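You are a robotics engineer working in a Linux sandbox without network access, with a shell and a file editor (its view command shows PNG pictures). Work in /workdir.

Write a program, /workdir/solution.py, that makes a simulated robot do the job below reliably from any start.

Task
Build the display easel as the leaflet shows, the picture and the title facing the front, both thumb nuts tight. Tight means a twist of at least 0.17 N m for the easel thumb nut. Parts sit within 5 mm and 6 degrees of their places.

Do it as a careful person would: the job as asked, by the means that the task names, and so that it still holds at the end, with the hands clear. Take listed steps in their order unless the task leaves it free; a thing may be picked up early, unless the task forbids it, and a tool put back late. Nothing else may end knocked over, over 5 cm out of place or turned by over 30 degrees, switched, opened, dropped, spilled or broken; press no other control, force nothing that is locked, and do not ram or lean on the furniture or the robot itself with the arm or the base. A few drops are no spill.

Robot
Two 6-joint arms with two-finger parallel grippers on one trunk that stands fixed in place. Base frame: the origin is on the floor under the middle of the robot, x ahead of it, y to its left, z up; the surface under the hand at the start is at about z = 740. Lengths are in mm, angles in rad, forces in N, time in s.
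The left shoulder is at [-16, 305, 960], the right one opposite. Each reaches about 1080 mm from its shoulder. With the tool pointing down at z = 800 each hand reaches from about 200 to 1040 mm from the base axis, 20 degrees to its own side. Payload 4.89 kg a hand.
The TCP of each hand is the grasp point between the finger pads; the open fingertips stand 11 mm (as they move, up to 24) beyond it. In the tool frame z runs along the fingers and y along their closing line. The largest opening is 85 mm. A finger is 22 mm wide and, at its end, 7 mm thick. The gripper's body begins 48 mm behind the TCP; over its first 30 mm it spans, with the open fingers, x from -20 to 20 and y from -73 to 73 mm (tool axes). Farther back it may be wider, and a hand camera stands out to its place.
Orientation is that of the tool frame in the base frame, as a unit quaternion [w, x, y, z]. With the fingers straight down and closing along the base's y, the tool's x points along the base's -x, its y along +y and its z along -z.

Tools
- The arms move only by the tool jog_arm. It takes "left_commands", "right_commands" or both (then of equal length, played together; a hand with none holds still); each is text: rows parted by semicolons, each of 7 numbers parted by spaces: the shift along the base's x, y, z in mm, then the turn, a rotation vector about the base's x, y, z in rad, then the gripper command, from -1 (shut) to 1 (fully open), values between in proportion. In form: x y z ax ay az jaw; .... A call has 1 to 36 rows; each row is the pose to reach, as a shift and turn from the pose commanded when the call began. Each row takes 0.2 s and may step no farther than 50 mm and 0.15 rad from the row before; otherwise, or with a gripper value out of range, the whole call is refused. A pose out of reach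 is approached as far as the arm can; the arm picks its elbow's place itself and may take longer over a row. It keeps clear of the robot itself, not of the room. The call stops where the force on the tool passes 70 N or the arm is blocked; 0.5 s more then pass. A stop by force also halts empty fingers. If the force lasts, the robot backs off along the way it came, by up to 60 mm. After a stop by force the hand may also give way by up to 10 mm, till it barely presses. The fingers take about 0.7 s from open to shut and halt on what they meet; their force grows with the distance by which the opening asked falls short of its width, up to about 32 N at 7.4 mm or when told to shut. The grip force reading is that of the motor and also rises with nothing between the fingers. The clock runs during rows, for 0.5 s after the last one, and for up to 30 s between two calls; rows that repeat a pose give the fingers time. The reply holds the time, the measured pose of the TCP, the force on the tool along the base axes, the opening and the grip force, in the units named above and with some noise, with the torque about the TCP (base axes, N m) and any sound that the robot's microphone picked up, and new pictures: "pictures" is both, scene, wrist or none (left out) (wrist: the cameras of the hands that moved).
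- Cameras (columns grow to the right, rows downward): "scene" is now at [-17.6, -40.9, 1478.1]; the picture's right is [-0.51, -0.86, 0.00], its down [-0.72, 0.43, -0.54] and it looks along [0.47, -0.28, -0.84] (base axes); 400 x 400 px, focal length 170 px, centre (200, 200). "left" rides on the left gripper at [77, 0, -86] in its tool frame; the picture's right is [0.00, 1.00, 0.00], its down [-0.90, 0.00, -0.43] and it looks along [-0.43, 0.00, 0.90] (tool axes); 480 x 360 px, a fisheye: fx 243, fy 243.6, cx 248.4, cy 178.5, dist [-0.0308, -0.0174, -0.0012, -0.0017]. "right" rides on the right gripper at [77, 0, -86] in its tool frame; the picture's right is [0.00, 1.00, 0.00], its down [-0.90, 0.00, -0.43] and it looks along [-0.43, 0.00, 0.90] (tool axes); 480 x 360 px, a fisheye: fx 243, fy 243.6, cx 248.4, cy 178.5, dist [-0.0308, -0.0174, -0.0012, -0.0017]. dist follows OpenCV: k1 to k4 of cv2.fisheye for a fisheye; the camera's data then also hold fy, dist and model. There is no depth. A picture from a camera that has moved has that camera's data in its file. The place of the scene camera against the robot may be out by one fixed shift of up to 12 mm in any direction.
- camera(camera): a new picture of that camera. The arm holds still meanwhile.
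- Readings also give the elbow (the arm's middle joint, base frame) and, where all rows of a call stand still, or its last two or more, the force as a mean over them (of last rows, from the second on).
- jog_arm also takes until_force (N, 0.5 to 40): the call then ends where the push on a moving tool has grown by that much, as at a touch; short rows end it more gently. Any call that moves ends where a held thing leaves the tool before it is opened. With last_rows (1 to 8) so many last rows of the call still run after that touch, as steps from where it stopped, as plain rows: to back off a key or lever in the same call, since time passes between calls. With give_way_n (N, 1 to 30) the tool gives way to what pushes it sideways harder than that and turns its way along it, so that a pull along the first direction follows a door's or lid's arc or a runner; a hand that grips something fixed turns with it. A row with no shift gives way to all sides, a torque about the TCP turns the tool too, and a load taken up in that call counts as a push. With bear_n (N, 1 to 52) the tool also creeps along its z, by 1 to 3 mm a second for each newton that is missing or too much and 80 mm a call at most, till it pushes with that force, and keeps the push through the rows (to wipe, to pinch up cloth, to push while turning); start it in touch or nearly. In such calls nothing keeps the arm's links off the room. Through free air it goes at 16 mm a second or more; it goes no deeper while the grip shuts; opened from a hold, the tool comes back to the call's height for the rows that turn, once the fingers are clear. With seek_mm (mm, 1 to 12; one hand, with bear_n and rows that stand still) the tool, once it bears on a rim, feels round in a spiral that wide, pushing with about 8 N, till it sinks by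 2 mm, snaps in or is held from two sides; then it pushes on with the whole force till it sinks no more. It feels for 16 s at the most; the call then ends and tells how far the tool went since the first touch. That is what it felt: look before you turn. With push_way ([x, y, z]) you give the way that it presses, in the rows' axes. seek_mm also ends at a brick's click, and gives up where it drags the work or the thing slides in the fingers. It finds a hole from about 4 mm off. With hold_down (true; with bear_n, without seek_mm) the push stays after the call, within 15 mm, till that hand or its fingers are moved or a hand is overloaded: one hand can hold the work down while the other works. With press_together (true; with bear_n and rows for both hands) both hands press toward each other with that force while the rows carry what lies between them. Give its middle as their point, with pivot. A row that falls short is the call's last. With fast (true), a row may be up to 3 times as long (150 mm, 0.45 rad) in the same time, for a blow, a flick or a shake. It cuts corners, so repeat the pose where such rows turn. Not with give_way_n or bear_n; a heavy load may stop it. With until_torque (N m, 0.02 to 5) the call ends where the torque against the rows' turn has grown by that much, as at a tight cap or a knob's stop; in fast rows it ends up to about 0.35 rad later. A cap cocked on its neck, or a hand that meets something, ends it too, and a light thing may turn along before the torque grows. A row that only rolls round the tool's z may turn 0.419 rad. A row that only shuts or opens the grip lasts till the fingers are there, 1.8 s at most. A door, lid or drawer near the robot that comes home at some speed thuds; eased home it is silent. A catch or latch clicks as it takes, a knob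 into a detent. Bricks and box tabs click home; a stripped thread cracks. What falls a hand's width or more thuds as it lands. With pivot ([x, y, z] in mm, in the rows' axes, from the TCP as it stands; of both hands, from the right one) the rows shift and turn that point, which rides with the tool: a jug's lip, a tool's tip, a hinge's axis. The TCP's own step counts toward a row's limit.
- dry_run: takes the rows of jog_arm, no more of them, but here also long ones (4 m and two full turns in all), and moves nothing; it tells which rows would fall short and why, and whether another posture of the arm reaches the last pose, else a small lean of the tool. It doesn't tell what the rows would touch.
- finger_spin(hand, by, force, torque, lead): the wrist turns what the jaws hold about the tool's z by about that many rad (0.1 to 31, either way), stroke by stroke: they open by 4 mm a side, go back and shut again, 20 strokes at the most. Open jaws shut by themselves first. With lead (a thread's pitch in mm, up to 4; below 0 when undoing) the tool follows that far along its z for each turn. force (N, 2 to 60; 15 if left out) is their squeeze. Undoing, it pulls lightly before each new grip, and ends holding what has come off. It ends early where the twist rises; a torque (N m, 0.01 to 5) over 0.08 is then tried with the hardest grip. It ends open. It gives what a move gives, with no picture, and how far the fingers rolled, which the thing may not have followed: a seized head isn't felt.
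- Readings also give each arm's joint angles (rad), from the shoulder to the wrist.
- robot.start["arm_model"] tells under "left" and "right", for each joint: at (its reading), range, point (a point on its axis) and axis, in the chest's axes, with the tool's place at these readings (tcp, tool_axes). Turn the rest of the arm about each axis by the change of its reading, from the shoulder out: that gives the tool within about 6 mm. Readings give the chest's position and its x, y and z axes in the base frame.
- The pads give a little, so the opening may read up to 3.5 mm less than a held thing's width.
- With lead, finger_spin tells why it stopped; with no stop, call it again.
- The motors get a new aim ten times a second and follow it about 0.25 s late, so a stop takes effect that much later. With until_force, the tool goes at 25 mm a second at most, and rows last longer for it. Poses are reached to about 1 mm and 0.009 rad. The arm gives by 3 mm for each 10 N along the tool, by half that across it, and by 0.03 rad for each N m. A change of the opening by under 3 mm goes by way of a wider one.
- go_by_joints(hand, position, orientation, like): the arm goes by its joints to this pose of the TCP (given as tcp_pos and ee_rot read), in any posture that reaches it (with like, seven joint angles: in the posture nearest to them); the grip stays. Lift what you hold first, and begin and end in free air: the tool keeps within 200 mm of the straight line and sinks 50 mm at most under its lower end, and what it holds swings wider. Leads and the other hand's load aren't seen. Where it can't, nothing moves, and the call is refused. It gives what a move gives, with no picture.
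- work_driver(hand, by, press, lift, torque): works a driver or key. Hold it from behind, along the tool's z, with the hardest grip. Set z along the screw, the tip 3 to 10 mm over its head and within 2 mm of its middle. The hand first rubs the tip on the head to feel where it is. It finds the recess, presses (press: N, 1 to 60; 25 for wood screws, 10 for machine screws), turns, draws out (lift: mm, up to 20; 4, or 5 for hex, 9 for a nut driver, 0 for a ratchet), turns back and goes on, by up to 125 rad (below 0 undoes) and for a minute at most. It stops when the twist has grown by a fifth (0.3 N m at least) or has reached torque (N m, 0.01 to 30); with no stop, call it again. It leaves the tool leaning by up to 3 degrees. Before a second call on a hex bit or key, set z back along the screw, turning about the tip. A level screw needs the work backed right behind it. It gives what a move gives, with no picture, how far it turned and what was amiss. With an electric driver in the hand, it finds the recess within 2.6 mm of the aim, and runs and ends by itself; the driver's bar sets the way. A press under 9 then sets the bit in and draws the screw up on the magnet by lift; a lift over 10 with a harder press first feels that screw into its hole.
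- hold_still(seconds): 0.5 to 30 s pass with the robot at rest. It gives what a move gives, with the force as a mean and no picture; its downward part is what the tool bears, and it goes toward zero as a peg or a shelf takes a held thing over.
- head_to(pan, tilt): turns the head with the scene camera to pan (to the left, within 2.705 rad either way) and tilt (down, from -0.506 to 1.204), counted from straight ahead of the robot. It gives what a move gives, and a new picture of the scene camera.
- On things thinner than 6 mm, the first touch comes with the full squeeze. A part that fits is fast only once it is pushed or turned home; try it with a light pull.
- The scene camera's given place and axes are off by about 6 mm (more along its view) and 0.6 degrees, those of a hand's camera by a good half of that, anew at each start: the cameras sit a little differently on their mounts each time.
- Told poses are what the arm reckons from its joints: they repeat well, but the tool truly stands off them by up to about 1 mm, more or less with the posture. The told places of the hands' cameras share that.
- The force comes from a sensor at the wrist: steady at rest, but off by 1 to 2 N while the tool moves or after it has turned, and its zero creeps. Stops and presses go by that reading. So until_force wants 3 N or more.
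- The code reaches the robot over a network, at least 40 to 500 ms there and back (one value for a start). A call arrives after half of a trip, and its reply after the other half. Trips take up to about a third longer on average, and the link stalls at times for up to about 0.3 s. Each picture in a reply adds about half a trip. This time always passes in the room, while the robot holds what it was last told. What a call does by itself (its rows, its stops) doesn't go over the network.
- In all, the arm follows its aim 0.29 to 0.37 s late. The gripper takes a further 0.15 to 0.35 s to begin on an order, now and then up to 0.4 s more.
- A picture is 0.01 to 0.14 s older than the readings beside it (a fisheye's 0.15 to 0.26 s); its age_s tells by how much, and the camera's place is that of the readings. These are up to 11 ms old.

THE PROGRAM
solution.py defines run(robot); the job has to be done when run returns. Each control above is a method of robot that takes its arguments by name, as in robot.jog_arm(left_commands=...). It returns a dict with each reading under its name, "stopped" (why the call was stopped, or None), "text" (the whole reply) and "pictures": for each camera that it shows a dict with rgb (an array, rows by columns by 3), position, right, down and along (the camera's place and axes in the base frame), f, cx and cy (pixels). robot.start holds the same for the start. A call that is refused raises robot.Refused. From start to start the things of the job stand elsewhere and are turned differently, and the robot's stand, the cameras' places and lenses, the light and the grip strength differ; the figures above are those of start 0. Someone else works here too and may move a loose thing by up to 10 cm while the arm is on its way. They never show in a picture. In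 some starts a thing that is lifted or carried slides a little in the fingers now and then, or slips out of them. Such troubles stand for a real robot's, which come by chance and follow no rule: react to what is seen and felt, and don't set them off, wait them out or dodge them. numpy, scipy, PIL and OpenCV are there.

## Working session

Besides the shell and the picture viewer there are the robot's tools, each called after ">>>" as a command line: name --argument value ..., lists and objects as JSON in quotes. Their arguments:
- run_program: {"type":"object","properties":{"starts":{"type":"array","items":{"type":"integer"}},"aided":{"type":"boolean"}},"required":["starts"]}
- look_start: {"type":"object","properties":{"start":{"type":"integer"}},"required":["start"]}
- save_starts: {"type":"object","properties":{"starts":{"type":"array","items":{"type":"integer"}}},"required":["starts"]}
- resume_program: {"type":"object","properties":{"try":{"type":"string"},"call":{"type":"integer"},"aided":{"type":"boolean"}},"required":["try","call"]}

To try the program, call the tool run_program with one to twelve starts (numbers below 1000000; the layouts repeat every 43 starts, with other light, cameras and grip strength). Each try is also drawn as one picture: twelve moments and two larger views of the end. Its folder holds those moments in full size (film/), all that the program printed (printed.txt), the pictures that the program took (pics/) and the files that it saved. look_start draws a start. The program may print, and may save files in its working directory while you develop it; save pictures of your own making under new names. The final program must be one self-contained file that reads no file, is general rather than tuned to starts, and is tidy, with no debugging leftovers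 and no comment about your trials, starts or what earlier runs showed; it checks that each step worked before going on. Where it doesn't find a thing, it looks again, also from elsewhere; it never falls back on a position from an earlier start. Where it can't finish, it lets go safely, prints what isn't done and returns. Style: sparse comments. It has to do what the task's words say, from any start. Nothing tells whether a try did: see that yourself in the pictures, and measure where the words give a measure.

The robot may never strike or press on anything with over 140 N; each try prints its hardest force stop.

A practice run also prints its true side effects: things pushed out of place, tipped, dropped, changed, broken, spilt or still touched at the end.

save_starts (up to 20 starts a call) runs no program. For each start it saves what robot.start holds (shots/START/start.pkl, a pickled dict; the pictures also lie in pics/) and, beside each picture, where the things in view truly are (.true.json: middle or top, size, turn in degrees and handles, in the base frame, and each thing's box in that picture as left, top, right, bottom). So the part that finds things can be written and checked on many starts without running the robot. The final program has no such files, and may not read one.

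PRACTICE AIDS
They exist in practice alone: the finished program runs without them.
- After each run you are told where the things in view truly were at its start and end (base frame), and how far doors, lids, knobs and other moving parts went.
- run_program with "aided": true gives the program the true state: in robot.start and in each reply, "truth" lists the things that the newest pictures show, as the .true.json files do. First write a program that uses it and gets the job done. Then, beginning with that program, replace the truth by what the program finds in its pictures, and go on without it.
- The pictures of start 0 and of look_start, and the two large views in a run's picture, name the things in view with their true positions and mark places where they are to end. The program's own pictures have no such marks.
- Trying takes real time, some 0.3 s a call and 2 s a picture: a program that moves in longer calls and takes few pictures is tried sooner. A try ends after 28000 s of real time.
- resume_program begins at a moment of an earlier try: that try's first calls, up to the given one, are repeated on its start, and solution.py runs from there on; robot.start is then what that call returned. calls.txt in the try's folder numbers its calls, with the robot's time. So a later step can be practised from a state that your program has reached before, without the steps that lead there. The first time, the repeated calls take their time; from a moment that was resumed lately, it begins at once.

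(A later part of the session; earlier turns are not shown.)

```bash
cd /workdir; cat src/a_geometry.py src/b_shapes.py src/c_vision.py
```

```text
"""Builds the display easel. Lengths are in mm; poses are 4 x 4 matrices."""
import contextlib
import copy
import itertools
from functools import partial

import cv2
import numpy as np
from scipy.spatial.transform import Rotation

X, Y, Z = np.eye(3)
DEG = np.pi / 180
inv = np.linalg.inv


class Trouble(Exception):
    """A step did not work this time."""


class Bump(Trouble):
    """A hand has met something where nothing was known to be."""


class Slip(Trouble):
    """A held part has left the fingers."""

    def __init__(self, shape, point):
        super().__init__(f"the {shape.name} slipped out of the fingers")
        self.shape, self.point = shape, point


class Stuck(Exception):
    """The job cannot be finished."""


# ---------------------------------------------------------------- geometry

def norm(v):
    return np.linalg.norm(v, axis=-1)


def unit(v):
    return np.asarray(v, float) / (norm(v)[..., None] + 1e-12)


def wrap(angle, period=2 * np.pi):
    return (angle + period / 2) % period - period / 2


def rotvec(T):
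    return Rotation.from_matrix(T[..., :3, :3]).as_rotvec()


def pose(shift=(0, 0, 0), turn=(0, 0, 0)):
    shift, turn = np.broadcast_arrays(np.asarray(shift, float), np.asarray(turn, float))
    T = np.zeros(shift.shape[:-1] + (4, 4))
    T[..., :3, :3] = Rotation.from_rotvec(turn.copy()).as_matrix()
    T[..., :3, 3] = shift
    T[..., 3, 3] = 1
    return T


def turned(turn):
    return pose(turn=turn)


def frame(origin, x, z):
    z = unit(z)
    y = unit(np.cross(z, x))
    return np.vstack([np.column_stack([np.cross(y, z), y, z, origin]), [0, 0, 0, 1]])


def about(point, turn):
    return pose(point, turn) @ pose(-np.asarray(point, float))


def raised(T, height):
    return pose(height * Z) @ T


def put(T, points):
    points = np.asarray(points, float)
    shift = T[..., :3, 3] if T.ndim == 2 or points.ndim == 1 else T[..., None, :3, 3]
    return points @ np.swapaxes(T[..., :3, :3], -1, -2) + shift


def heading(T, axis=0):
    return np.arctan2(T[1, axis], T[0, axis])


def blend(A, B, shares):
    shares = np.asarray(shares, float)[:, None]
    T = turned(shares * rotvec(B @ inv(A))) @ A
    T[:, :3, 3] = A[:3, 3] + shares * (B[:3, 3] - A[:3, 3])
    return T


def apart(A, B):
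    return norm(A[:3, 3] - B[:3, 3]), norm(rotvec(A @ inv(B)))


def lines(*corners):
    return np.concatenate([blend(A, B, np.linspace(0, 1, 2 + int(apart(A, B)[0] / 15)))
                           for A, B in itertools.pairwise(corners)])


# ---------------------------------------------------------------- the kit

def rectangle(length, width, x=0.0, y=0.0):
    return np.array([[1, -1], [1, 1], [-1, 1], [-1, -1]]) * [length / 2, width / 2] + [x, y]


def circle(diameter, x=0.0, sides=32):
    a = np.arange(sides) * 2 * np.pi / sides
    return np.column_stack([np.cos(a), np.sin(a)]) * diameter / 2 / np.cos(np.pi / sides) + [x, 0]


class Shape:
    """A part's edges, as samples to be matched in pictures, and the boxes that it fills."""

    def __init__(self, name, spacing):
        self.name, self.spacing = name, spacing
        self.samples = np.zeros((0, 16))
        self.solids, self.boxes, self.grips, self.likenesses = [], [], [], [np.eye(4)]
        self.tops = [Z, -Z, X, -X, Y, -Y]

    def edge(self, a, b, face1, face2, width1=99, width2=99, smooth=False):
        a, b = np.array(a, float), np.array(b, float)
        length = norm(b - a)
        trim = min(0.25 * length, 0.6 * self.spacing)
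        count = max(1, round((length - 2 * trim) / self.spacing))
        along = trim + (np.arange(count) + 0.5) / count * (length - 2 * trim)
        rest = np.r_[unit(b - a), unit(face1), unit(face2), width1, width2, smooth, length / count]
        rows = np.column_stack([a + along[:, None] * unit(b - a), np.tile(rest, (count, 1))])
        self.samples = np.vstack([self.samples, rows])
        return self

    def prism(self, outline, low, high, place=np.eye(4), ends=(True, True)):
        ring = np.column_stack([outline, np.zeros(len(outline))])
        sides = np.roll(ring, -1, 0) - ring
        faces, up = unit(np.cross(sides, Z)) @ place[:3, :3].T, place[:3, 2]
        foot, top = put(place, ring + low * Z), put(place, ring + high * Z)
        smooth = len(ring) > 8
        widths = np.full(len(ring), 99.0) if smooth else norm(sides)
        for i in range(len(ring)):
            j = (i + 1) % len(ring)
            across = np.ptp(top @ faces[i])
            self.edge(foot[i], top[i], faces[i - 1], faces[i], widths[i - 1], widths[i], smooth)
            if ends[0]:
                self.edge(foot[i], foot[j], -up, faces[i], across, high - low)
            if ends[1]:
                self.edge(top[i], top[j], up, faces[i], across, high - low)
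        return self.solid(np.vstack([foot, top]))

    def hole(self, outline, level, place=np.eye(4), side=1):
        rim = put(place, np.column_stack([outline, np.full(len(outline), level)]))
        face, across = side * place[:3, 2], np.ptp(outline, axis=0).min()
        for a, b in zip(rim, np.roll(rim, -1, 0)):
            self.edge(a, b, face, face, across, across)
        return self

    def box(self, low, high):
        return self.solid(np.array(list(itertools.product(*zip(low, high))), float))

    def solid(self, points):
        self.solids.append(points)
        self.boxes.append((points.min(0), points.max(0)))
        self.vertices = np.vstack(self.solids)
        self.low, self.high = self.vertices.min(0), self.vertices.max(0)
        self.middle, self.length = (self.low + self.high) / 2, max(self.high - self.low)
        self.corners = np.array([c for b in self.boxes for c in itertools.product(*zip(*b))])
        return self


# Each part's frame is as it sits in the easel: origin at its foot, x to the right, y to the back.
SPAN, POST_Y, RECESS_Y = 88.0, 10.0, -36.0
SOCKET_DEPTH, RECESS_DEPTH, GROOVE_DEPTH, CLAMP_GROOVE_DEPTH = 24.0, 4.0, 6.0, 6.0
SLOT, SHOULDER, STUD_TIP, THREAD, PITCH = 52.0, 209.0, 237.0, 6.2, 1.0
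FROM_FRONT, FROM_SIDE = frame((0, 0, 0), X, -Y), frame((0, 0, 0), Y, X)

PLINTH = Shape("plinth", 2.5).prism(rectangle(230, 110), 0, 30).hole(rectangle(66, 20, 0, RECESS_Y), 30)
LEDGE = Shape("ledge", 2.5).prism(rectangle(216, 44), 0, 16).hole(rectangle(142, 18), 16)
CLAMP = Shape("clamp bar", 2.5).prism(rectangle(208, 30), 0, 16).hole(rectangle(142, 18), 0, side=-1)
RAIL = Shape("head rail", 2.5).prism(rectangle(208, 24), 0, 12)
for _x in (-SPAN, SPAN):
    PLINTH.hole(rectangle(16.6, 16.6, _x, POST_Y), 30)
    for _bar, _rim in ((LEDGE, rectangle(17.6, 17.6, _x)), (CLAMP, rectangle(17.6, 17.6, _x)),
                       (RAIL, circle(8, _x, 16))):
        _bar.hole(_rim, _bar.high[2]).hole(_rim, 0, side=-1)

POST = Shape("post", 2.0).prism(rectangle(16, 16), 2.5, SHOULDER - 2.5)
POST.prism(circle(6, sides=24), SHOULDER, STUD_TIP, ends=(False, True))
for _side in (1, -1):
    POST.hole(rectangle(6.6, 10.6, 0, SLOT), 8 * _side, FROM_FRONT, _side)

PEG = Shape("peg", 1.2).prism(rectangle(20, 18, 0, -9), 0, 10)
PEG.prism(rectangle(6, 24, 0, 12), 0, 10).box((-1.5, 24, 2), (1.5, 28, 8))
for _a, _b in itertools.pairwise([(3, 24, 10), (1.5, 28, 8), (-1.5, 28, 8), (-3, 24, 10)]):
    PEG.edge(_a, _b, Y + 1.5 * Z, Y + 1.5 * Z)
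PICTURE = Shape("picture", 3.0).prism(rectangle(140, 16), 0, 100)
WASHER = Shape("washer", 1.5).prism(circle(22), 0, 6).hole(circle(6.4, sides=16), 6)
WASHER.hole(circle(6.4, sides=16), 0, side=-1)
NUT = Shape("thumb nut", 1.5).prism(circle(24.5), 4, 14).hole(circle(6, sides=16), 14)
NUT.prism(circle(13, sides=24), 0, 4, ends=(True, False)).hole(circle(6, sides=16), 0, side=-1)
TITLE = Shape("title block", 1.5).prism(
    np.array([[9, 0], [9, 20], [3, 20], [-9, 6], [-9, 0]]), -32, 32, FROM_SIDE)
TITLE.tops.append(unit((0, 14, -12)))
STAND = Shape("picture block", 3.0).prism(rectangle(100, 50), 0, 18)
TABLE = Shape("table", 8.0).box((-380, -300, -40), (380, 300, 0))
for _a, _b in itertools.pairwise([(-350, -300, 0), (380, -300, 0), (380, 300, 0), (-350, 300, 0)]):
    TABLE.edge(_a, _b, Z, Z)
LEAFLET = Shape("leaflet", 6.0).hole(rectangle(420, 297, 0, 148.5), 0).box((-214, 0, -110), (214, 301, 4))
LEAFLET_LEAN = 62 * DEG
KIT = {PLINTH: 1, PICTURE: 1, LEDGE: 1, POST: 2, CLAMP: 1, RAIL: 1, TITLE: 1, NUT: 2, PEG: 2, WASHER: 2}

# The outline of the open gripper in its own camera; one half, in the tool frame.
GRIPPER = Shape("gripper", 1.0)
for _edge in np.array([[10.27, -48.66, 8.90, 9.72, -42.95, 9.39], [6.82, -42.6, 10.85, -3.92, -42.6, 10.79],
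                       [-10.53, -42.6, 3.92, -10.57, -42.6, -24.79], [7.02, -56.06, -3.08, 7.21, -56.0, -22.08],
                       [12.93, -32.97, -44.68, 13.56, -22.85, -56.57], [17.1, -39.89, -55.16, 16.71, -31.4, -65.22],
                       [11.42, -74.4, -42.67, 10.9, -73.0, -57.85], [25.18, -10.36, -56.36, 24.01, -5.92, -55.76],
                       [28.25, -4.23, -58.33, 25.32, -0.36, -57.95], [7.26, -66.89, -33.38, 7.21, -61.4, -31.32]]):
    for _side in (1, -1):
        GRIPPER.edge(_edge[:3] * [1, _side, 1], _edge[3:] * [1, _side, 1], X, -X)


# ---------------------------------------------------------------- seeing

MOUNT = frame((76.9, 0, -85.6), Y, (-0.4301, 0, 0.9028))
BLUE = np.array([0.43, 0.57, 0.70])
# Shadows only scale the table's colour, so steps along it count less than steps across it.
CHANNELS = frame((0, 0, 0), X, BLUE)[:3, :3] * [1.6, 1.6, 0.6]


def tip_reach(opening):
    """How far the fingertips stand beyond the TCP."""
    return np.sqrt(57.5 ** 2 - (opening / 2 - 5.6) ** 2) - 33


def gripper_knee(opening):
    """Where the outer linkage of a finger bends, as the tool's y and z."""
    angle = 0.68 - 0.8 * opening / 85.2
    return 30.6 + 31.7 * np.cos(angle), -83.5 + 31.7 * np.sin(angle)


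class Body:
    """A shape at a pose: in the base frame or, while it is held, in the tool frame."""

    def __init__(self, shape, T, held=False):
        self.shape, self.T, self.held = shape, T, held
        self.match = self.seen = self.quality = 0.0

    def place(self, view):
        return view.tool @ self.T if self.held else self.T

    @property
    def middle(self):
        return put(self.T, self.shape.middle)


class Camera:
    def __init__(self, mount):
        self.told = self.mount = mount
        self.gain = np.ones(3)


class View:
    """One picture, with the tool pose and the opening that it was taken at."""

    def __init__(self, data, camera, opening=None):
        self.data, self.camera, self.opening = data, camera, opening
        self.tool = frame(data["position"], data["right"], data["along"]) @ inv(camera.told)
        self.height, self.width = data["rgb"].shape[:2]
        self._slopes = self._gaps = self._clear = None

    @property
    def eye(self):
        return self.tool @ self.camera.mount

    @property
    def colours(self):
        return (self.data["rgb"] * self.camera.gain).astype(np.float32)

    def project(self, points):
        eye, d = self.eye, self.data
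        x, y, z = np.moveaxis((points - eye[:3, 3]) @ eye[:3, :3], -1, 0)
        if d.get("model") == "fisheye":
            r = np.sqrt(x * x + y * y) + 1e-9
            t = np.minimum(np.arctan2(r, z), 1.45)
            k, t2 = d["dist"], t * t
            scale = t * (1 + t2 * (k[0] + t2 * (k[1] + t2 * (k[2] + t2 * k[3])))) / r
        else:
            scale = 1 / np.maximum(z, 1.0)
        return np.stack([d["cx"] + d["f"] * x * scale, d["cy"] + d.get("fy", d["f"]) * y * scale], -1) - 0.5

    def pixels(self, uv):
        return (np.clip(uv[..., 1] + 0.5, 0, self.height - 1).astype(np.intp),
                np.clip(uv[..., 0] + 0.5, 0, self.width - 1).astype(np.intp))

    @property
    def clear(self):
        """The pixels that show neither the rim of the lens nor the gripper."""
        if self._clear is None:
            mask = np.zeros((self.height, self.width), np.uint8)
            mask[3:-3, 3:-3] = 1
            if self.data.get("model") == "fisheye":
                rows, columns = np.indices(mask.shape)
                mask[np.hypot(columns - self.data["cx"], rows - self.data["cy"]) > self.data["f"]] = 0
            if self.opening is not None:
                for solid in gripper_solids(self.opening):
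                    between = solid[:, None] + (solid - solid[:, None]) * np.array([0, .25, .5])[:, None, None, None]
                    uv = self.project(put(self.tool, between.reshape(-1, 3)))
                    cv2.fillConvexPoly(mask, cv2.convexHull(np.round(uv).astype(np.int32)), 0)
                mask = cv2.erode(mask, np.ones((5, 5), np.uint8))
            self._clear = mask > 0
        return self._clear

    @property
    def slopes(self):
        if self._slopes is None:
            image = cv2.GaussianBlur(self.colours @ CHANNELS.astype(np.float32), (0, 0), 0.7)
            light = cv2.blur(cv2.blur(image[..., 2], (41, 41)), (41, 41))[..., None] + 40
            self.glow = np.sqrt(image[..., 2] + 1)
            self._slopes = [cv2.Sobel(image, -1, i, 1 - i, scale=1 / 8) / light for i in (1, 0)]
            strength = np.sqrt(sum((s * s).sum(2) for s in self._slopes))
            self.faint = max(0.012, 3.2 * np.percentile(strength[self.clear], 30))
        return self._slopes

    @property
    def gaps(self):
        """For each of eight directions, the distance to the nearest edge that faces that way."""
        if self._gaps is None:
            gx, gy = self.slopes
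            xx, yy, xy = (gx * gx).sum(2), (gy * gy).sum(2), (gx * gy).sum(2)
            angle, size = 0.5 * np.arctan2(2 * xy, xx - yy), np.minimum(np.sqrt(xx + yy) / self.faint, 300) * 100
            edges = cv2.Canny((size * np.cos(angle)).astype(np.int16), (size * np.sin(angle)).astype(np.int16),
                              100, 160, L2gradient=True) > 0
            facing = [edges & (abs(wrap(angle - k * np.pi / 8, np.pi)) < 0.42) for k in range(8)]
            self._gaps = np.array([cv2.distanceTransform((~f).astype(np.uint8), cv2.DIST_L2, 3) for f in facing])
        return self._gaps


def gripper_solids(opening):
    """Corner points of the convex pieces of the gripper that its camera sees."""
    def slab(half, *outline):
        return np.array([(x, y, z) for x in (-half, half) for y, z in outline])

    y, z = opening / 2, tip_reach(opening)
    ky, kz = gripper_knee(opening)
    half = [slab(11.3, (y - 0.3, z), (y + 8, z), (y + 8, z - 38), (y - 0.3, z - 38)),
            slab(8, (y + 7, z - 5), (y + 12.5, z - 7), (y + 14, z - 45), (y + 2, z - 45)),
            slab(10, (y + 2, z - 42), (y + 28, z - 45), (y + 28, z - 56), (y + 2, z - 52)),
            slab(16, (y + 2, z - 41), (y + 12, z - 41), (y + 13, z - 50), (20, -81), (7, -73)),
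            slab(14, (y + 19, z - 46), (y + 32, z - 48), (ky + 6, kz - 2), (ky - 6, kz))]
    palm = slab(30, (-10, -57.5), (10, -57.5), (-22, -66), (22, -66), (-22, -80), (22, -80))
    return half + [s * [1, -1, 1] for s in half] + [palm]


def hidden(points, eye, bodies, view, margin):
    """Which points lie in or behind one of the bodies."""
    out = np.zeros(len(points), bool)
    for body in bodies:
        back = inv(body.place(view))
        start = put(back, eye)
        ray = put(back, points) - start + 1e-9
        for low, high in body.shape.boxes:
            a, b = (low - margin - start) / ray, (high + margin - start) / ray
            enter, leave = np.minimum(a, b).max(1), np.maximum(a, b).min(1)
            out |= (enter < leave) & (enter < 1) & (leave > 0)
    return out


class Outline:
    """The edge samples of one body that one view should show."""

    def __init__(self, body, view, others=(), focus=None):
        self.body, self.view = body, view
        s, T, eye = body.shape.samples, body.place(view), view.eye[:3, 3]
        sight = put(inv(T), eye) - s[:, :3]
        far = norm(sight)
        facing = np.stack([(sight * s[:, 6:9]).sum(1), (sight * s[:, 9:12]).sum(1)], 1) / far[:, None]
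        crease = (facing > 0).all(1)
        breadth = np.where(facing > 0, facing * s[:, 12:14] * view.data["f"] / far[:, None], 99).min(1)
        smooth = s[:, 14] > 0
        keep = (facing > 0).any(1) & ~(crease & (smooth | (breadth < 3.5)))
        if focus is not None:
            keep &= focus
        points = put(T, s[:, :3])
        if body.shape is not GRIPPER:
            keep &= view.clear[view.pixels(view.project(points))]
        keep[keep] = ~(hidden(points[keep], eye, [body] * (len(body.shape.boxes) > 1), view, -0.9)
                       | hidden(points[keep], eye, [b for b in others if b is not body], view, 1.2))
        self.kept, self.points, self.tangents = keep, s[keep, :3], s[keep, 3:6]
        self.trace()
        blurred = ~smooth & (breadth > 0.7) & (breadth < 3.5)
        self.weights = np.minimum(1, s[keep, 15] * self.scale / 3) * np.where(blurred[keep], 0.3, 1)

    def trace(self):
        T = self.body.place(self.view)
        self.world = put(T, self.points)
        probes = self.view.project(self.world + 0.01 * np.array([0 * X, X, Y, Z])[:, None])
        self.uv, slope = probes[0], (probes[1:] - probes[0]) / 0.01
        along = np.einsum("kni,nk->ni", slope, self.tangents @ T[:3, :3].T)
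        self.scale = norm(along)
        self.along = unit(along)
        self.normal = self.along[:, ::-1] * [-1, 1]
        self.gradient = np.einsum("kni,ni->nk", slope, self.normal)

    def find_edges(self, reach):
        offsets = np.arange(-reach - 1, reach + 1.1, 0.5)
        uv = (self.uv[:, None] + offsets[:, None] * self.normal[:, None]).astype(np.float32)
        gx, gy = (cv2.remap(s, uv[..., 0], uv[..., 1], cv2.INTER_CUBIC) for s in self.view.slopes)
        across = norm(gx * self.normal[:, :1, None] + gy * self.normal[:, 1:, None])
        askew = norm(gx * self.along[:, :1, None] + gy * self.along[:, 1:, None])[:, 1:-1]
        # Light spreads, so that the steepest slope lies a little toward the dark side of an edge.
        placed, across = across * cv2.remap(self.view.glow, uv[..., 0], uv[..., 1], cv2.INTER_CUBIC), across[:, 1:-1]
        before, here, after = placed[:, :-2], placed[:, 1:-1], placed[:, 2:]
        peak = (here >= before) & (here > after) & (across > self.view.faint) & (askew < 0.7 * across)
        merit = peak * np.minimum(across, 0.15) ** 0.6 * np.exp(-1.2 * (offsets[1:-1] / reach) ** 2)
        at = np.arange(len(uv)), merit.argmax(1)
        bend = np.minimum(before[at] - 2 * here[at] + after[at], -1e-9)
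        offset = offsets[1:-1][at[1]] + np.clip(0.25 * (before[at] - after[at]) / bend, -0.5, 0.5)
        self.edges = self.uv + offset[:, None] * self.normal
        self.sharp = peak[at] * np.minimum(1, across[at] / (3 * self.view.faint))

    def misses(self):
        return ((self.edges - self.uv) * self.normal).sum(1)

    def lever(self, T):
        """How the samples move across their edges with a small shift and turn of the frame T."""
        return np.hstack([self.gradient @ T[:3, :3], np.cross(self.world - T[:3, 3], self.gradient) @ T[:3, :3]])


def as_seen(body, view, others):
    """The body's shape, with its edges just where the view shows them."""
    o, shape = Outline(body, view, others), copy.deepcopy(body.shape)
    if len(o.points):
        o.find_edges(3)
        shift = o.gradient * (o.misses() * (o.sharp > 0) / norm(o.gradient) ** 2)[:, None]
        shape.samples[o.kept, :3] += shift @ body.place(view)[:3, :3]
    return shape


def nudge(step):
    return pose(step[..., :3], step[..., 3:])


def fit(body, views, slack, others=(), focus=None, pivot=np.eye(4), reaches=(5, 3, 2, 2)):
    """Moves the body till its edges lie on those in the views.

    slack is how far its pose may be out, as shifts and turns of the pivot, a frame on the body.
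    """
    start, step = body.T, np.zeros(6)
    stiffness = np.diag(1 / (np.asarray(slack, float) ** 2 + 1e-12))
    body.match = body.seen = body.quality = 0.0
    for reach in reaches:
        outlines = [o for o in (Outline(body, v, others, focus) for v in views) if len(o.points)]
        if not outlines:
            return body
        for o in outlines:
            o.find_edges(reach)
        for _ in range(2):
            H, g = stiffness.copy(), -stiffness @ step
            for o in outlines:
                miss, J = o.misses(), o.lever(body.place(o.view) @ pivot)
                w = o.weights * o.sharp / (1 + (miss / (0.3 * reach)) ** 2) ** 1.5
                H, g = H + J.T @ (J * w[:, None]), g + J.T @ (w * miss)
            step = step + np.linalg.solve(H, g)
            body.T = start @ pivot @ nudge(step) @ inv(pivot)
            for o in outlines:
                o.trace()
    body.seen = sum(o.weights.sum() for o in outlines)
    body.match = sum(o.weights[(o.sharp > 0) & (abs(o.misses()) < 1)].sum() for o in outlines) / (body.seen + 1e-9)
    body.quality = sum((o.weights * np.sqrt(o.sharp) / (1 + (o.misses() / 0.8) ** 2)).sum()
                       for o in outlines) / (body.seen + 1e-9)
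    return body


def search(body, views, spans, slack, others=(), focus=None, pivot=np.eye(4), tries=3):
    """Like fit, for a pose that may be far out. spans: {axis 0 to 5 of the pivot: (how far, step)}."""
    grid = np.array(list(itertools.product(*[np.arange(-round(far / by), round(far / by) + 1)
                                             for far, by in spans.values()])))
    steps = np.zeros((len(grid), 6))
    steps[:, list(spans)] = grid * [by for _, by in spans.values()]
    changes, score = pivot @ nudge(steps) @ inv(pivot), np.zeros(len(grid))
    for o in (Outline(body, v, others, focus) for v in views):
        every = slice(None, None, 1 + len(o.points) // 160)
        at = o.view.pixels(o.view.project(put(body.place(o.view) @ changes, o.points[every])))
        way = np.round(np.arctan2(o.normal[every, 1], o.normal[every, 0]) / (np.pi / 8)).astype(int) % 8
        near = np.where(o.view.clear[at], 1 / (1 + (np.minimum(o.view.gaps[(way,) + at], 99) / 2) ** 2), 0.3)
        score += near @ o.weights[every] * every.step
    best = None
    for _ in range(tries):
        k = score.argmax()
        score[abs(grid - grid[k]).max(1) <= 1] = -1
        trial = Body(body.shape, body.T @ changes[k], body.held)
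        fit(trial, views, slack, [b for b in others if b is not body], focus, pivot, (3, 2, 2))
        if best is None or trial.quality > best.quality:
            best = trial
    vars(body).update(vars(best))
    return body


def refit(body, views, spans, slack, others=(), pivot=np.eye(4), doubt=0.08):
    """A copy of the body as the views show it: far from where it was only if that fits clearly better."""
    others = [b for b in others if b is not body]
    near = fit(Body(body.shape, body.T, body.held), views, slack, others, pivot=pivot, reaches=(3, 2, 2))
    far = search(Body(body.shape, body.T, body.held), views, spans, slack, others, pivot=pivot)
    return far if far.quality > near.quality + doubt and far.seen > 0.5 * near.seen else near
```

```bash
cd /workdir; cat src/d_motion.py src/f_cell.py
```

```text
# ---------------------------------------------------------------- moving

UPPER_ARM, FOREARM, WRIST_SIDE, WRIST_OUT, HAND = 425.0, 392.0, 134.0, 100.0, 242.0
JOINT_RANGE = np.array([[-2.6, -1.3, 0.25, -1.9, 0.3, -3.0], [2.6, 1.9, 2.76, 1.9, 2.84, 3.0]])
WIDE = 85.2


def hand_turn(side, lean):
    """A hand that points down, with its camera to that side and leaning so far toward it (both in degrees)."""
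    return turned(side * DEG * Z) @ turned(lean * DEG * Y) @ turned(np.pi * X)


def jaw_for(opening):
    return min(1.0, opening / 42.5 - 1)


def balls(low, high, radius, margin):
    """Spheres that fill a box, as rows of middle, radius and the gap that each must keep."""
    axes = [np.linspace(a + radius, b - radius, 2 + int((b - a - 2 * radius) / (1.9 * radius)))
            if b - a > 2.2 * radius else [(a + b) / 2] for a, b in zip(low, high)]
    return np.array([(*p, radius + margin) for p in itertools.product(*axes)])


def finger_balls(opening):
    y, z = opening / 2, tip_reach(opening)
    one = np.vstack([balls((-11, y, z - 38), (11, y + 7.5, z), 3.75, 0.5),
                     balls((-7, y + 2, z - 42), (7, y + 13.5, z - 6), 5.75, 0.5),
                     [(x, y + d, z - h, 0.5) for x in (-11, 11) for d in (0, 7.5) for h in (0, 5, 10, 16)]])
    return np.vstack([one, one * [1, -1, 1, 1]])


def hand_balls(opening):
    y, z = opening / 2, tip_reach(opening)
    knee = gripper_knee(opening)
    links = [((y + 25, z - 51), knee, 7), ((y + 7, z - 46), (13, -77), 11), (knee, (28, -84), 7)]
    one = np.array([(x, *p, 10) for a, b, half in links for p in np.linspace(a, b, 4) for x in (-half, half)])
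    rim = [(30 * np.cos(a), 30 * np.sin(a), -108, 11) for a in np.arange(12) * np.pi / 6]
    trunk = [(0, 0, -h, 44) for h in range(135, 270, 32)]
    camera = [(82, -6, -99, 20), (82, 6, -99, 20), (62, 0, -109, 9), (48, 0, -115, 9)]
    return np.vstack([one, one * [1, -1, 1, 1], rim, trunk, camera,
                      balls((-20, -36, -100), (20, 36, -50), 12, 2), balls((-54, -16, -123), (-28, 16, -81), 7, 1)])


def body_balls(body):
    out = np.vstack([balls(low, high, max(4, (high - low).min() / 2), 0.5) for low, high in body.shape.boxes])
    return np.column_stack([put(body.T, out[:, :3]), out[:, 3]])


def gap_to(bodies, middles, radii):
    """The least gap between spheres and bodies; gaps over 40 count as 40."""
    least = 40.0
    radii = np.broadcast_to(radii, middles.shape[:-1]).ravel()
    middles = middles.reshape(-1, 3)
    for body in bodies:
        near = middles[:, 2] - radii < put(body.T, body.shape.corners)[:, 2].max() + least
        if near.any():
            local = (middles[near] - body.T[:3, 3]) @ body.T[:3, :3]
            for low, high in body.shape.boxes:
                out = np.maximum(low - local, local - high)
                least = min(least, (norm(np.maximum(out, 0)) + np.minimum(out.max(1), 0) - radii[near]).min())
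    return least


class Arm:
    """One arm. Its angles here: azimuth, shoulder, elbow, wrist pitch, wrist swing and tool roll."""

    def __init__(self, cell, name):
        self.cell, self.name, self.side = cell, name, 1 if name == "left" else -1
        start = cell.reading
        self.base = np.add(start["chest position"], start["arm_model"][name]["point"][0])
        self.camera = Camera(MOUNT)
        self.aim, self.jaw, self.load = self.tool, 1.0, None
        self.rest = self.joints(np.array([[0.6 if self.side > 0 else -0.8, -0.5, 1.6, 0, np.pi / 2, 0]]))[-1][0]

    @property
    def tool(self):
        w, x, y, z = self.cell.reading[self.name + "_ee_rot"]
        return pose(self.cell.reading[self.name + "_tcp_pos"], Rotation.from_quat([x, y, z, w]).as_rotvec())

    @property
    def opening(self):
        return self.cell.reading[self.name + "_grip_width"]

    @property
    def other(self):
        return next(a for a in self.cell.arms if a is not self)

    def joints(self, q):
        """Elbow, wrist, the normal of the arm's plane, the wrist's axis and the tool poses at the angles q."""
        azimuth, shoulder, elbow, pitch, swing, roll = q.T[..., None]
        out = np.cos(azimuth) * X + np.sin(azimuth) * Y
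        inward = self.side * np.cross(out, Z)
        upper, fore, axis, down = (np.sin(a) * out + np.cos(a) * Z
                                   for a in (shoulder, shoulder + elbow, pitch + np.pi / 2, pitch + np.pi))
        knee = self.base + UPPER_ARM * upper
        wrist = knee + FOREARM * fore
        z = np.sin(swing) * down + np.cos(swing) * inward
        x = -np.cos(roll) * axis - np.sin(roll) * np.cross(z, axis)
        T = np.tile(np.eye(4), (len(q), 1, 1))
        T[:, :3] = np.stack([x, np.cross(z, x), z, wrist + WRIST_SIDE * inward + WRIST_OUT * axis + HAND * z], -1)
        return knee, wrist, inward, axis, T

    def solve(self, poses):
        """The angles for these tool poses."""
        T = np.reshape(poses, (-1, 4, 4))
        x, z = T[:, :3, 0], T[:, :3, 2]
        w = T[:, :3, 3] - HAND * z - self.base
        azimuth = np.arctan2(w[:, 1], w[:, 0]) + self.side * np.arcsin(np.minimum(WRIST_SIDE / norm(w[:, :2]), 1))
        out = np.cos(azimuth)[:, None] * X + np.sin(azimuth)[:, None] * Y
        inward = self.side * np.cross(out, Z)
        axis = self.side * unit(np.cross(inward, z))
        w = w - WRIST_OUT * axis
        far, up = (w * out).sum(1), w[:, 2]
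        elbow = np.arccos(np.clip((far ** 2 + up ** 2 - UPPER_ARM ** 2 - FOREARM ** 2) / (2 * UPPER_ARM * FOREARM), -1, 1))
        shoulder = np.arctan2(far, up) - np.arctan2(FOREARM * np.sin(elbow), UPPER_ARM + FOREARM * np.cos(elbow))
        return np.column_stack([azimuth, shoulder, elbow, np.arctan2(-axis[:, 2], (axis * out).sum(1)),
                                np.arccos(np.clip((z * inward).sum(1), -1, 1)),
                                np.arctan2(-(x * np.cross(z, axis)).sum(1), -(x * axis).sum(1))])

    def link_balls(self, q):
        knee, wrist, inward, axis, _ = self.joints(q)
        base = self.base + 0 * knee
        bones = [(base - 140 * Z, base + 15 * Z, 64, 3), (base + 60 * inward, base + 158 * inward, 62, 3),
                 (base + 138 * inward, knee + 138 * inward, 53, 9), (knee + 27 * inward, knee + 147 * inward, 58, 3),
                 (knee + 7 * inward, wrist + 7 * inward, 63, 10), (wrist - 13 * inward, wrist + 127 * inward, 50, 4),
                 (wrist + WRIST_SIDE * inward - 20 * axis, wrist + WRIST_SIDE * inward + 105 * axis, 47, 4)]
        middles = np.concatenate([np.linspace(a, b, n, axis=1) for a, b, _, n in bones], 1)
        return middles, np.concatenate([[r] * n for _, _, r, n in bones])

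    def whole(self, T):
        """Coarse spheres round the links and the hand."""
        middles, radii = self.link_balls(self.solve(T))
        hand = put(np.reshape(T, (-1, 4, 4)), [(0, 0, -200), (0, 0, -140), (0, 0, -70), (0, 0, -15), (82, 0, -99)])
        return np.concatenate([middles, hand], 1), np.r_[radii, 48, 55, 75, 60, 28]

    def gap_to_arm(self, poses, other_at):
        (mine, r1), (theirs, r2) = self.whole(poses), self.other.whole(other_at)
        return (norm(mine[:, :, None] - theirs[0]) - r1[:, None] - r2).min() - 25

    def clearance(self, poses, opening, ignore=(), load=None, near=(), other_at=None):
        """The least room to spare over these tool poses. The fingers may touch the bodies in near."""
        T = np.reshape(poses, (-1, 4, 4))
        q = self.solve(T)
        if len(q) > 1 and abs(np.diff(q, axis=0)).max() > 2:
            return -999.0
        stretch = UPPER_ARM * np.sin(q[:, 1]) + FOREARM * np.sin(q[:, 1] + q[:, 2])
        least = min(400 * np.minimum(q - JOINT_RANGE[0], JOINT_RANGE[1] - q).min(), stretch.min() - 110)
        if least < -40:
            return least
        things = [b for b in self.cell.obstacles if b not in ignore]
        middles, radii = self.link_balls(q)
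        least = min(least, gap_to(self.cell.obstacles, middles[:, 6:], radii[6:] + 8))
        pieces = [(hand_balls(opening), things), (finger_balls(opening), [b for b in things if b not in near])]
        for piece, bodies in pieces + ([(body_balls(load), pieces[1][1])] if load else []):
            if least > -40:
                least = min(least, gap_to(bodies, put(T, piece[:, :3]), piece[:, 3]))
        if least > -40:
            mine, radii = self.whole(T)
            own = norm(mine[:, -9:, None] - mine[:, None, :15]) - radii[-9:, None] - radii[:15]
            least = min(least, own.min() - 5, self.gap_to_arm(T, self.other.rest if other_at is None else other_at))
        return least

    def sweep(self, A, B):
        """Tool poses from A to B with all joints turning evenly."""
        q = self.solve([A, B])
        count = 2 + int(max(abs(q[1] - q[0]).max() / 0.08, apart(A, B)[0] / 15))
        return self.joints(np.linspace(q[0], q[1], count))[-1]

    def route(self, A, B, opening, load=None, ignore=(), other_at=None):
        """A free way from A to B, as a list of tool poses, or None."""
        def room(poses):
            return self.clearance(poses, opening, ignore, load, other_at=other_at)

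        here, there = min(room(A), 10) - 1, min(room(B), 10) - 1
        if there < -1.5:
            return None
        need = min(here, there)
        shifts = [self.cell.table.T[:3, :3] @ (x, y, up) for up in (0, 30, 70, 120, 180, 250, 330)
                  for x, y in ((0, 0), (0, -70), (0, -150), (-30, 0))]
        ends = [[(norm(s), pose(s) @ T) for s in shifts] for T in (A, B)]
        ways = sorted(itertools.product(range(len(shifts)), repeat=2),
                      key=lambda w: ends[0][w[0]][0] + ends[1][w[1]][0]
                      + norm(ends[0][w[0]][1][:3, 3] - ends[1][w[1]][1][:3, 3]))
        known, trees = {}, [[A[None]], [B[None]]]
        for way in ways:
            for end, (T, least) in enumerate(((A, here), (B, there))):
                if (end, way[end]) not in known:
                    P = ends[end][way[end]][1]
                    known[end, way[end]] = room(P) if room(lines(T, P)) >= least else -999
                    trees[end] += [lines(T, P)] * bool(known[end, way[end]] >= 8)
            P, Q = ends[0][way[0]][1], ends[1][way[1]][1]
            wanted = need if apart(A, B)[0] < 90 and not any(way) else 8
            if min(known[0, way[0]], known[1, way[1]]) >= wanted:
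                across = self.sweep(P, Q)
                if room(across[::4]) >= wanted and room(across) >= wanted:
                    return np.concatenate([lines(A, P), across, lines(Q, B)])
        return self.detour(trees, room, need)

    def detour(self, trees, room, need):
        """Grows two trees of ways by random steps till they can be joined. Near their roots less room will do."""
        def free(poses):
            out = poses[np.min([norm(poses[:, :3, 3] - tree[0][0, :3, 3]) for tree in trees], 0) > 50]
            return (not len(out) or room(out[::-4]) >= 8 and room(out) >= 8) and room(poses) >= need

        chance = self.cell.chance
        for k in range(300):
            way = trees[k % 2][chance.integers(len(trees[k % 2]))]
            onward = self.sweep(way[-1], self.joints(self.solve(way[-1]) + chance.normal(0, 0.25, 6))[-1][0])
            if free(onward):
                trees[k % 2].append(np.concatenate([way, onward]))
                mate = min(trees[1 - k % 2], key=lambda w: norm(w[-1, :3, 3] - onward[-1, :3, 3]) + 10 * len(w))
                first, last = (mate, trees[1][-1]) if k % 2 else (trees[0][-1], mate)
                if free(self.sweep(first[-1], last[-1])):
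                    return np.concatenate([first, self.sweep(first[-1], last[-1]), last[::-1]])
        return None

    def commands(self, T):
        rows = np.column_stack([T[:, :3, 3] - self.aim[:3, 3], rotvec(T @ inv(self.aim)), np.full(len(T), self.jaw)])
        return {self.name + "_commands": "; ".join(" ".join(f"{v:.4f}" for v in row) for row in rows)}

    def jog(self, poses, **options):
        """One call through these commanded poses."""
        T = np.reshape(poses, (-1, 4, 4))
        reply = self.cell.call("jog_arm", **self.commands(T), **options)
        short = "out of reach" in reply["text"]
        self.aim = self.tool if reply["stopped"] or short or "bear_n" in options else T[-1]
        if self.load and reply["stopped"] and "force" not in reply["stopped"] and "bear_n" not in options:
            note(self, 'STOP')  #D
            self.cell.call("hold_still", seconds=1)
        if self.load and self.opening < self.load.width - 5:
            lost, self.load = self.load, None
            raise Slip(lost.shape, put(self.tool, lost.middle))
        if short or (reply["stopped"] and not {"until_force", "until_torque", "bear_n"} & set(options)):
            raise Trouble(reply["stopped"] or "a pose was out of reach")
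        return reply

    def follow(self, poses, pace, **options):
        """Goes along the poses at about pace mm a row, easing in and out."""
        T = np.concatenate([[self.aim], np.reshape(poses, (-1, 4, 4))])
        effort = np.maximum(norm(np.diff(T[:, :3, 3], axis=0)) / pace,
                            norm(rotvec(T[1:] @ inv(T[:-1]))) / min(0.135, pace / 250)) + 1e-6
        marks = np.r_[0, np.cumsum(effort)]
        steps = np.r_[0.3, 0.7, np.ones(max(0, int(marks[-1]) - 1)), 0.7, 0.3] if marks[-1] > 0.5 else np.ones(1)
        at = np.interp(np.cumsum(steps) / steps.sum() * marks[-1], marks, np.arange(len(T)))
        index = np.minimum(at.astype(int), len(T) - 2)
        rows = [blend(T[i], T[i + 1], [a - i])[0] for i, a in zip(index, at)]
        rows += [T[-1]] * (3 if "pictures" in options else 1)
        pieces = np.array_split(rows, 1 + (len(rows) - 1) // 22)
        for piece in pieces[:-1]:
            self.jog(piece)
        return self.jog(pieces[-1], **options)

    def go(self, target, opening=None, **options):
        """Goes to the pose by a free way; with an opening, the empty fingers take it where there is room."""
        narrow, wide = sorted((self.opening, opening or self.opening))
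        way = self.route(self.tool, target, narrow, self.load)
        if way is None:
            raise Trouble(f"no free way for the {self.name} arm")
        if self.gap_to_arm(way, self.other.tool) < 25:
            self.other.park()
        cramped = wide - narrow > 3 and self.clearance(way, wide) < 5
        if cramped and opening == wide:
            self.follow(way[1:], 46)
            return self.set_opening(opening, **options)
        if cramped:
            self.set_opening(opening)
        if opening:
            self.jaw = jaw_for(opening)
        return self.follow(way[1:], 32 if self.load else 46, **options)

    def go_past(self, target):
        """Goes to the pose while the other arm stays where it is."""
        way = self.route(self.tool, target, self.opening, self.load, other_at=self.other.tool)
        if way is None:
            raise Trouble(f"no free way for the {self.name} arm past the other")
        self.follow(way[1:], 46)

    def park(self):
        if apart(self.tool, self.rest)[0] > 20:
            self.go_past(self.rest)

    def set_opening(self, opening, **options):
        self.jaw = jaw_for(opening)
        return self.jog([self.aim] * 3, **options)

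    def settle(self, target):
        """Trims the aim till the tool stands at the target, as nearly as its joints allow."""
        for _ in range(3):
            shift, turn = apart(self.tool, target)
            if shift < 0.7 and turn < 0.008:
                return
            self.jog(blend(self.aim, target @ inv(self.tool) @ self.aim, [1 - 0.3 / max(shift, 1)] * 2))

    def reach(self, shift, force, pace=3.0, **options):
        """Moves straight till it is there or meets something; returns how much of the way is left."""
        start, length = self.tool[:3, 3], norm(shift)
        count = int(np.clip(length / pace + 1, 2, 35))
        self.jog(blend(self.aim, pose(shift) @ self.aim, np.arange(1, count + 1) / count), until_force=force, **options)
        return length - (self.tool[:3, 3] - start) @ unit(shift)

    def lower(self, target):
        """Goes straight to the pose, but back again if it meets something."""
        start = self.aim
        if self.jog(blend(start, target, np.r_[np.linspace(0.1, 1, 10), 1]), until_force=8)["stopped"]:
            self.follow([start], 16)
            raise Bump("the hand met something on its way down")

    def view(self):
        """The newest picture of this hand."""
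        view = View(self.cell.reading["pictures"][self.name], self.camera, self.opening)
        view.tool[:3, 3] = self.tool[:3, 3]
        return view

    def look_from(self, target, opening=None):
        self.go(target, opening, pictures="wrist")
        return self.view()


# ---------------------------------------------------------------- the workplace

ROOM = Shape("wall and bench", 1).box((378, -2000, -740), (900, 2000, 2000)).box((-900, 295, -740), (900, 1500, 215))
ROOM.box((-110, 340, 0), (900, 1500, 420))
TRUNK = Shape("robot's trunk", 1).box((-135, -570, 0), (162, 570, 800)).box((-150, -60, 0), (-40, 60, 1650))
TRUNK.box((-150, -100, 1400), (30, 100, 1650))


class Cell:
    """The robot, and what is known of the things round it."""

    def __init__(self, robot):
        self.robot, self.reading = robot, robot.start
        self.arms = [Arm(self, "right"), Arm(self, "left")]
        self.fixed, self.loose, self.built = [], [], []
        self.table = self.leaflet = self.plinth = self.site = None
        self.fallen, self.surveys, self.troubles = set(), 0, 0
        self.chance = np.random.default_rng(0)

    @property
    def obstacles(self):
        return self.fixed + self.loose + self.built

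    @property
    def held(self):
        return [arm.load for arm in self.arms if arm.load]

    def call(self, name, **arguments):
        try:
            self.reading = getattr(self.robot, name)(**arguments)
        except self.robot.Refused as refusal:
            raise Trouble(f"{name} was refused: {refusal}")
        return self.reading

    def under(self, part):
        """What the part rests on."""
        foot = put(part.T, part.shape.corners)[:, 2].min()
        below = np.array([[*part.middle[:2], foot - 2]])
        return [self.table] + [b for b in self.loose + self.built if b is not part and gap_to([b], below, 0) < 0]

    def furnish(self, table, leaflet):
        self.table, self.leaflet = table, leaflet
        self.fixed = [table, leaflet, Body(ROOM, table.T), Body(TRUNK, np.eye(4))]

    def get_bearings(self):
        views = [View(self.reading["pictures"]["scene"], Camera(np.eye(4)))] + [arm.view() for arm in self.arms]
        for view in views[1:]:
            calibrate(view.camera, [view])
        table = find_table(views)
        self.furnish(table, find_leaflet(table, views))
        self.loose = [Body(Shape("anything", 1).box((-380, -300, 0), (380, 300, 120)), table.T)]
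        views = views[1:] + self.overview()
        for arm in self.arms:
            calibrate(arm.camera, [v for v in views if v.camera is arm.camera])
        slack = [10, 10, 0, 0, 0, 0.05]
        search(table, views, {0: (24, 3), 1: (9, 3), 5: (DEG, DEG / 2)}, slack, [self.leaflet])
        self.furnish(table, fit(self.leaflet, views, slack, pivot=turned(-LEAFLET_LEAN * X)))
        self.take_stock(views)
        true_up(views, [b for b in self.loose + self.built if b.shape is not STAND], self.loose + self.built)
        self.take_stock(views)

    def look_at(self, point, distances, leans=(0, 15, 30), front=None):
        """A picture of the point, as nearly from the first distance and lean as an arm can take it."""
        options = []
        front = heading(self.table.T if front is None else front) / DEG - 90
        for arm, far, lean, side in itertools.product(self.arms, distances, leans, (0, 30, -30, 60, -60, 90, -90)):
            T = pose(point) @ hand_turn(front + side, lean) @ pose(-MOUNT[:3, 3] - far * Z)
            cost = apart(arm.tool, T)[0] / 5 + abs(side) + 4 * abs(lean - leans[0]) + abs(far - distances[0])
            options.append((cost + 150 * bool(arm.load), arm, T))
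        for _, arm, T in sorted(options, key=lambda o: o[0]):
            if arm.clearance(T, WIDE, load=arm.load) > 15 and arm.route(arm.tool, T, arm.opening, arm.load) is not None:
                return arm.look_from(T, None if arm.load else WIDE)
        raise Trouble("no arm can look there")

    def overview(self):
        spots = (210, -50), (210, -230), (-30, -230), (-30, -50), (-260, -50), (-260, -230)
        self.surveys += 1
        shift = (0, 0, 0) if self.surveys % 2 else (25, 70, -40)
        views = []
        for x, y in spots:
            with contextlib.suppress(Trouble):
                views.append(self.look_at(put(self.table.T, np.add((x, y, 0), shift)), (320, 380, 440)))
        return views

    def survey(self, *points):
        """Looks over the table anew, also at these points, and closely at parts that may have tumbled."""
        def look(point, *how):
            with contextlib.suppress(Trouble):
                views.append(self.look_at(point, *how))

        views = []
        for point in points:
            look([*point[:2], TABLE_HEIGHT], (320, 380, 440))
        views += self.overview()
        self.take_stock(views)
        if self.plinth and any(self.missing(shape) for shape in self.fallen):
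            for x in (170, 0, -170):
                look(put(self.plinth.T, (x, 70, 0)), (360, 420, 480, 540))
            self.take_stock(views)
        for part, side in itertools.product([b for b in self.loose if b.shape in self.fallen], (-0.8, 0.8)):
            near = 170 + part.shape.length / 3
            look(part.middle, (near, near + 50, near + 110, near + 200), (35, 25, 10), self.table.T @ turned(side * Z))
            if part.shape is PICTURE and not lies_flat(PICTURE, part.T):
                look(part.middle + 110 * side * part.T[:3, 1], (260, 320, 400))
        if self.fallen:
            self.take_stock(views)

    def missing(self, shape):
        return KIT[shape] - sum(b.shape is shape for b in self.loose + self.built + self.held)

    def take_stock(self, views):
        """Finds every part that is neither built in nor held."""
        if len(self.built) < 2:
            self.built = find(PLINTH, 1, views, self.table, [self.leaflet]) or self.built
            self.plinth = self.built[0] if self.built else None
        self.loose = [b for b in self.loose if b.shape is STAND]
        for shape in KIT:
            known = [self.leaflet] + self.built + self.held
            known += [b for b in self.loose if b.shape is not STAND or shape is not PICTURE]
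            if self.missing(shape):
                for part in find(shape, self.missing(shape), views, self.table, known, self.plinth, shape in self.fallen):
                    self.add(part)
                    if shape in self.fallen: log('fallen', shape.name, part.middle, part.T[2, :3], '%.2f' % part.quality, err(self, part))  #D
        log('stock', stock(self))  #D

    def add(self, part):
        if part.shape is PICTURE and part.T[2, 2] > 0.9 and 3 < part.T[2, 3] - TABLE_HEIGHT < 10:
            self.loose = [b for b in self.loose if b.shape is not STAND] + [Body(STAND, levelled(PICTURE, part.T))]
        self.loose.append(part)

    def shift_easel(self, T):
        change = T @ inv(self.plinth.T)
        for body in self.built:
            body.T = change @ body.T

    def see_easel(self, views, load=None):
        """Moves all that is built to where the views show the plinth."""
        others = self.built[1:] + self.loose + ([load] if load else [])
        slack = [1.5, 1.5, 0.1, 0, 0, 0.005]
        seen = refit(Body(PLINTH, self.site), views, {0: (6, 2), 1: (6, 2)}, slack, others)
        if seen.match < 0.8 and seen.seen > 120:
            seen = refit(seen, views, {0: (30, 2), 1: (30, 2), 5: (4 * DEG, DEG)}, slack, others, doubt=0.12)
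        log(' plinth', (inv(self.site) @ seen.T)[:3, 3], '%.2f %.2f %.0f' % (heading(inv(self.site) @ seen.T) / DEG, seen.match, seen.seen), err(self, seen))  #D
        if seen.seen > 40 and (seen.match < 0.4 or apart(seen.T, self.site)[0] > 4.5):
            self.site = None
            raise Trouble("the plinth is not where it was")
        if seen.seen > 40:
            self.shift_easel(seen.T)

    def find_easel(self):
        """Measures where the plinth stands from two sides."""
        views = [self.look_at(put(self.plinth.T, (x, 0, 30)), (300, 360, 420), (30, 15, 40, 0)) for x in (70, -70)]
        others = self.built[1:] + self.loose
        seen = refit(self.plinth, views, {0: (34, 2), 1: (34, 2), 5: (8 * DEG, DEG)}, [3, 3, 0, 0, 0, 0.03], others)
        if seen.match < 0.5:
            seen = next(iter(find(PLINTH, 1, views, self.table, [self.leaflet])), None)
            if seen is None:
                raise Trouble("the plinth is not to be seen")
        log('site %.2f %.0f' % (seen.match, seen.seen), err(self, seen))  #D
        self.shift_easel(seen.T)
        self.site = seen.T
```

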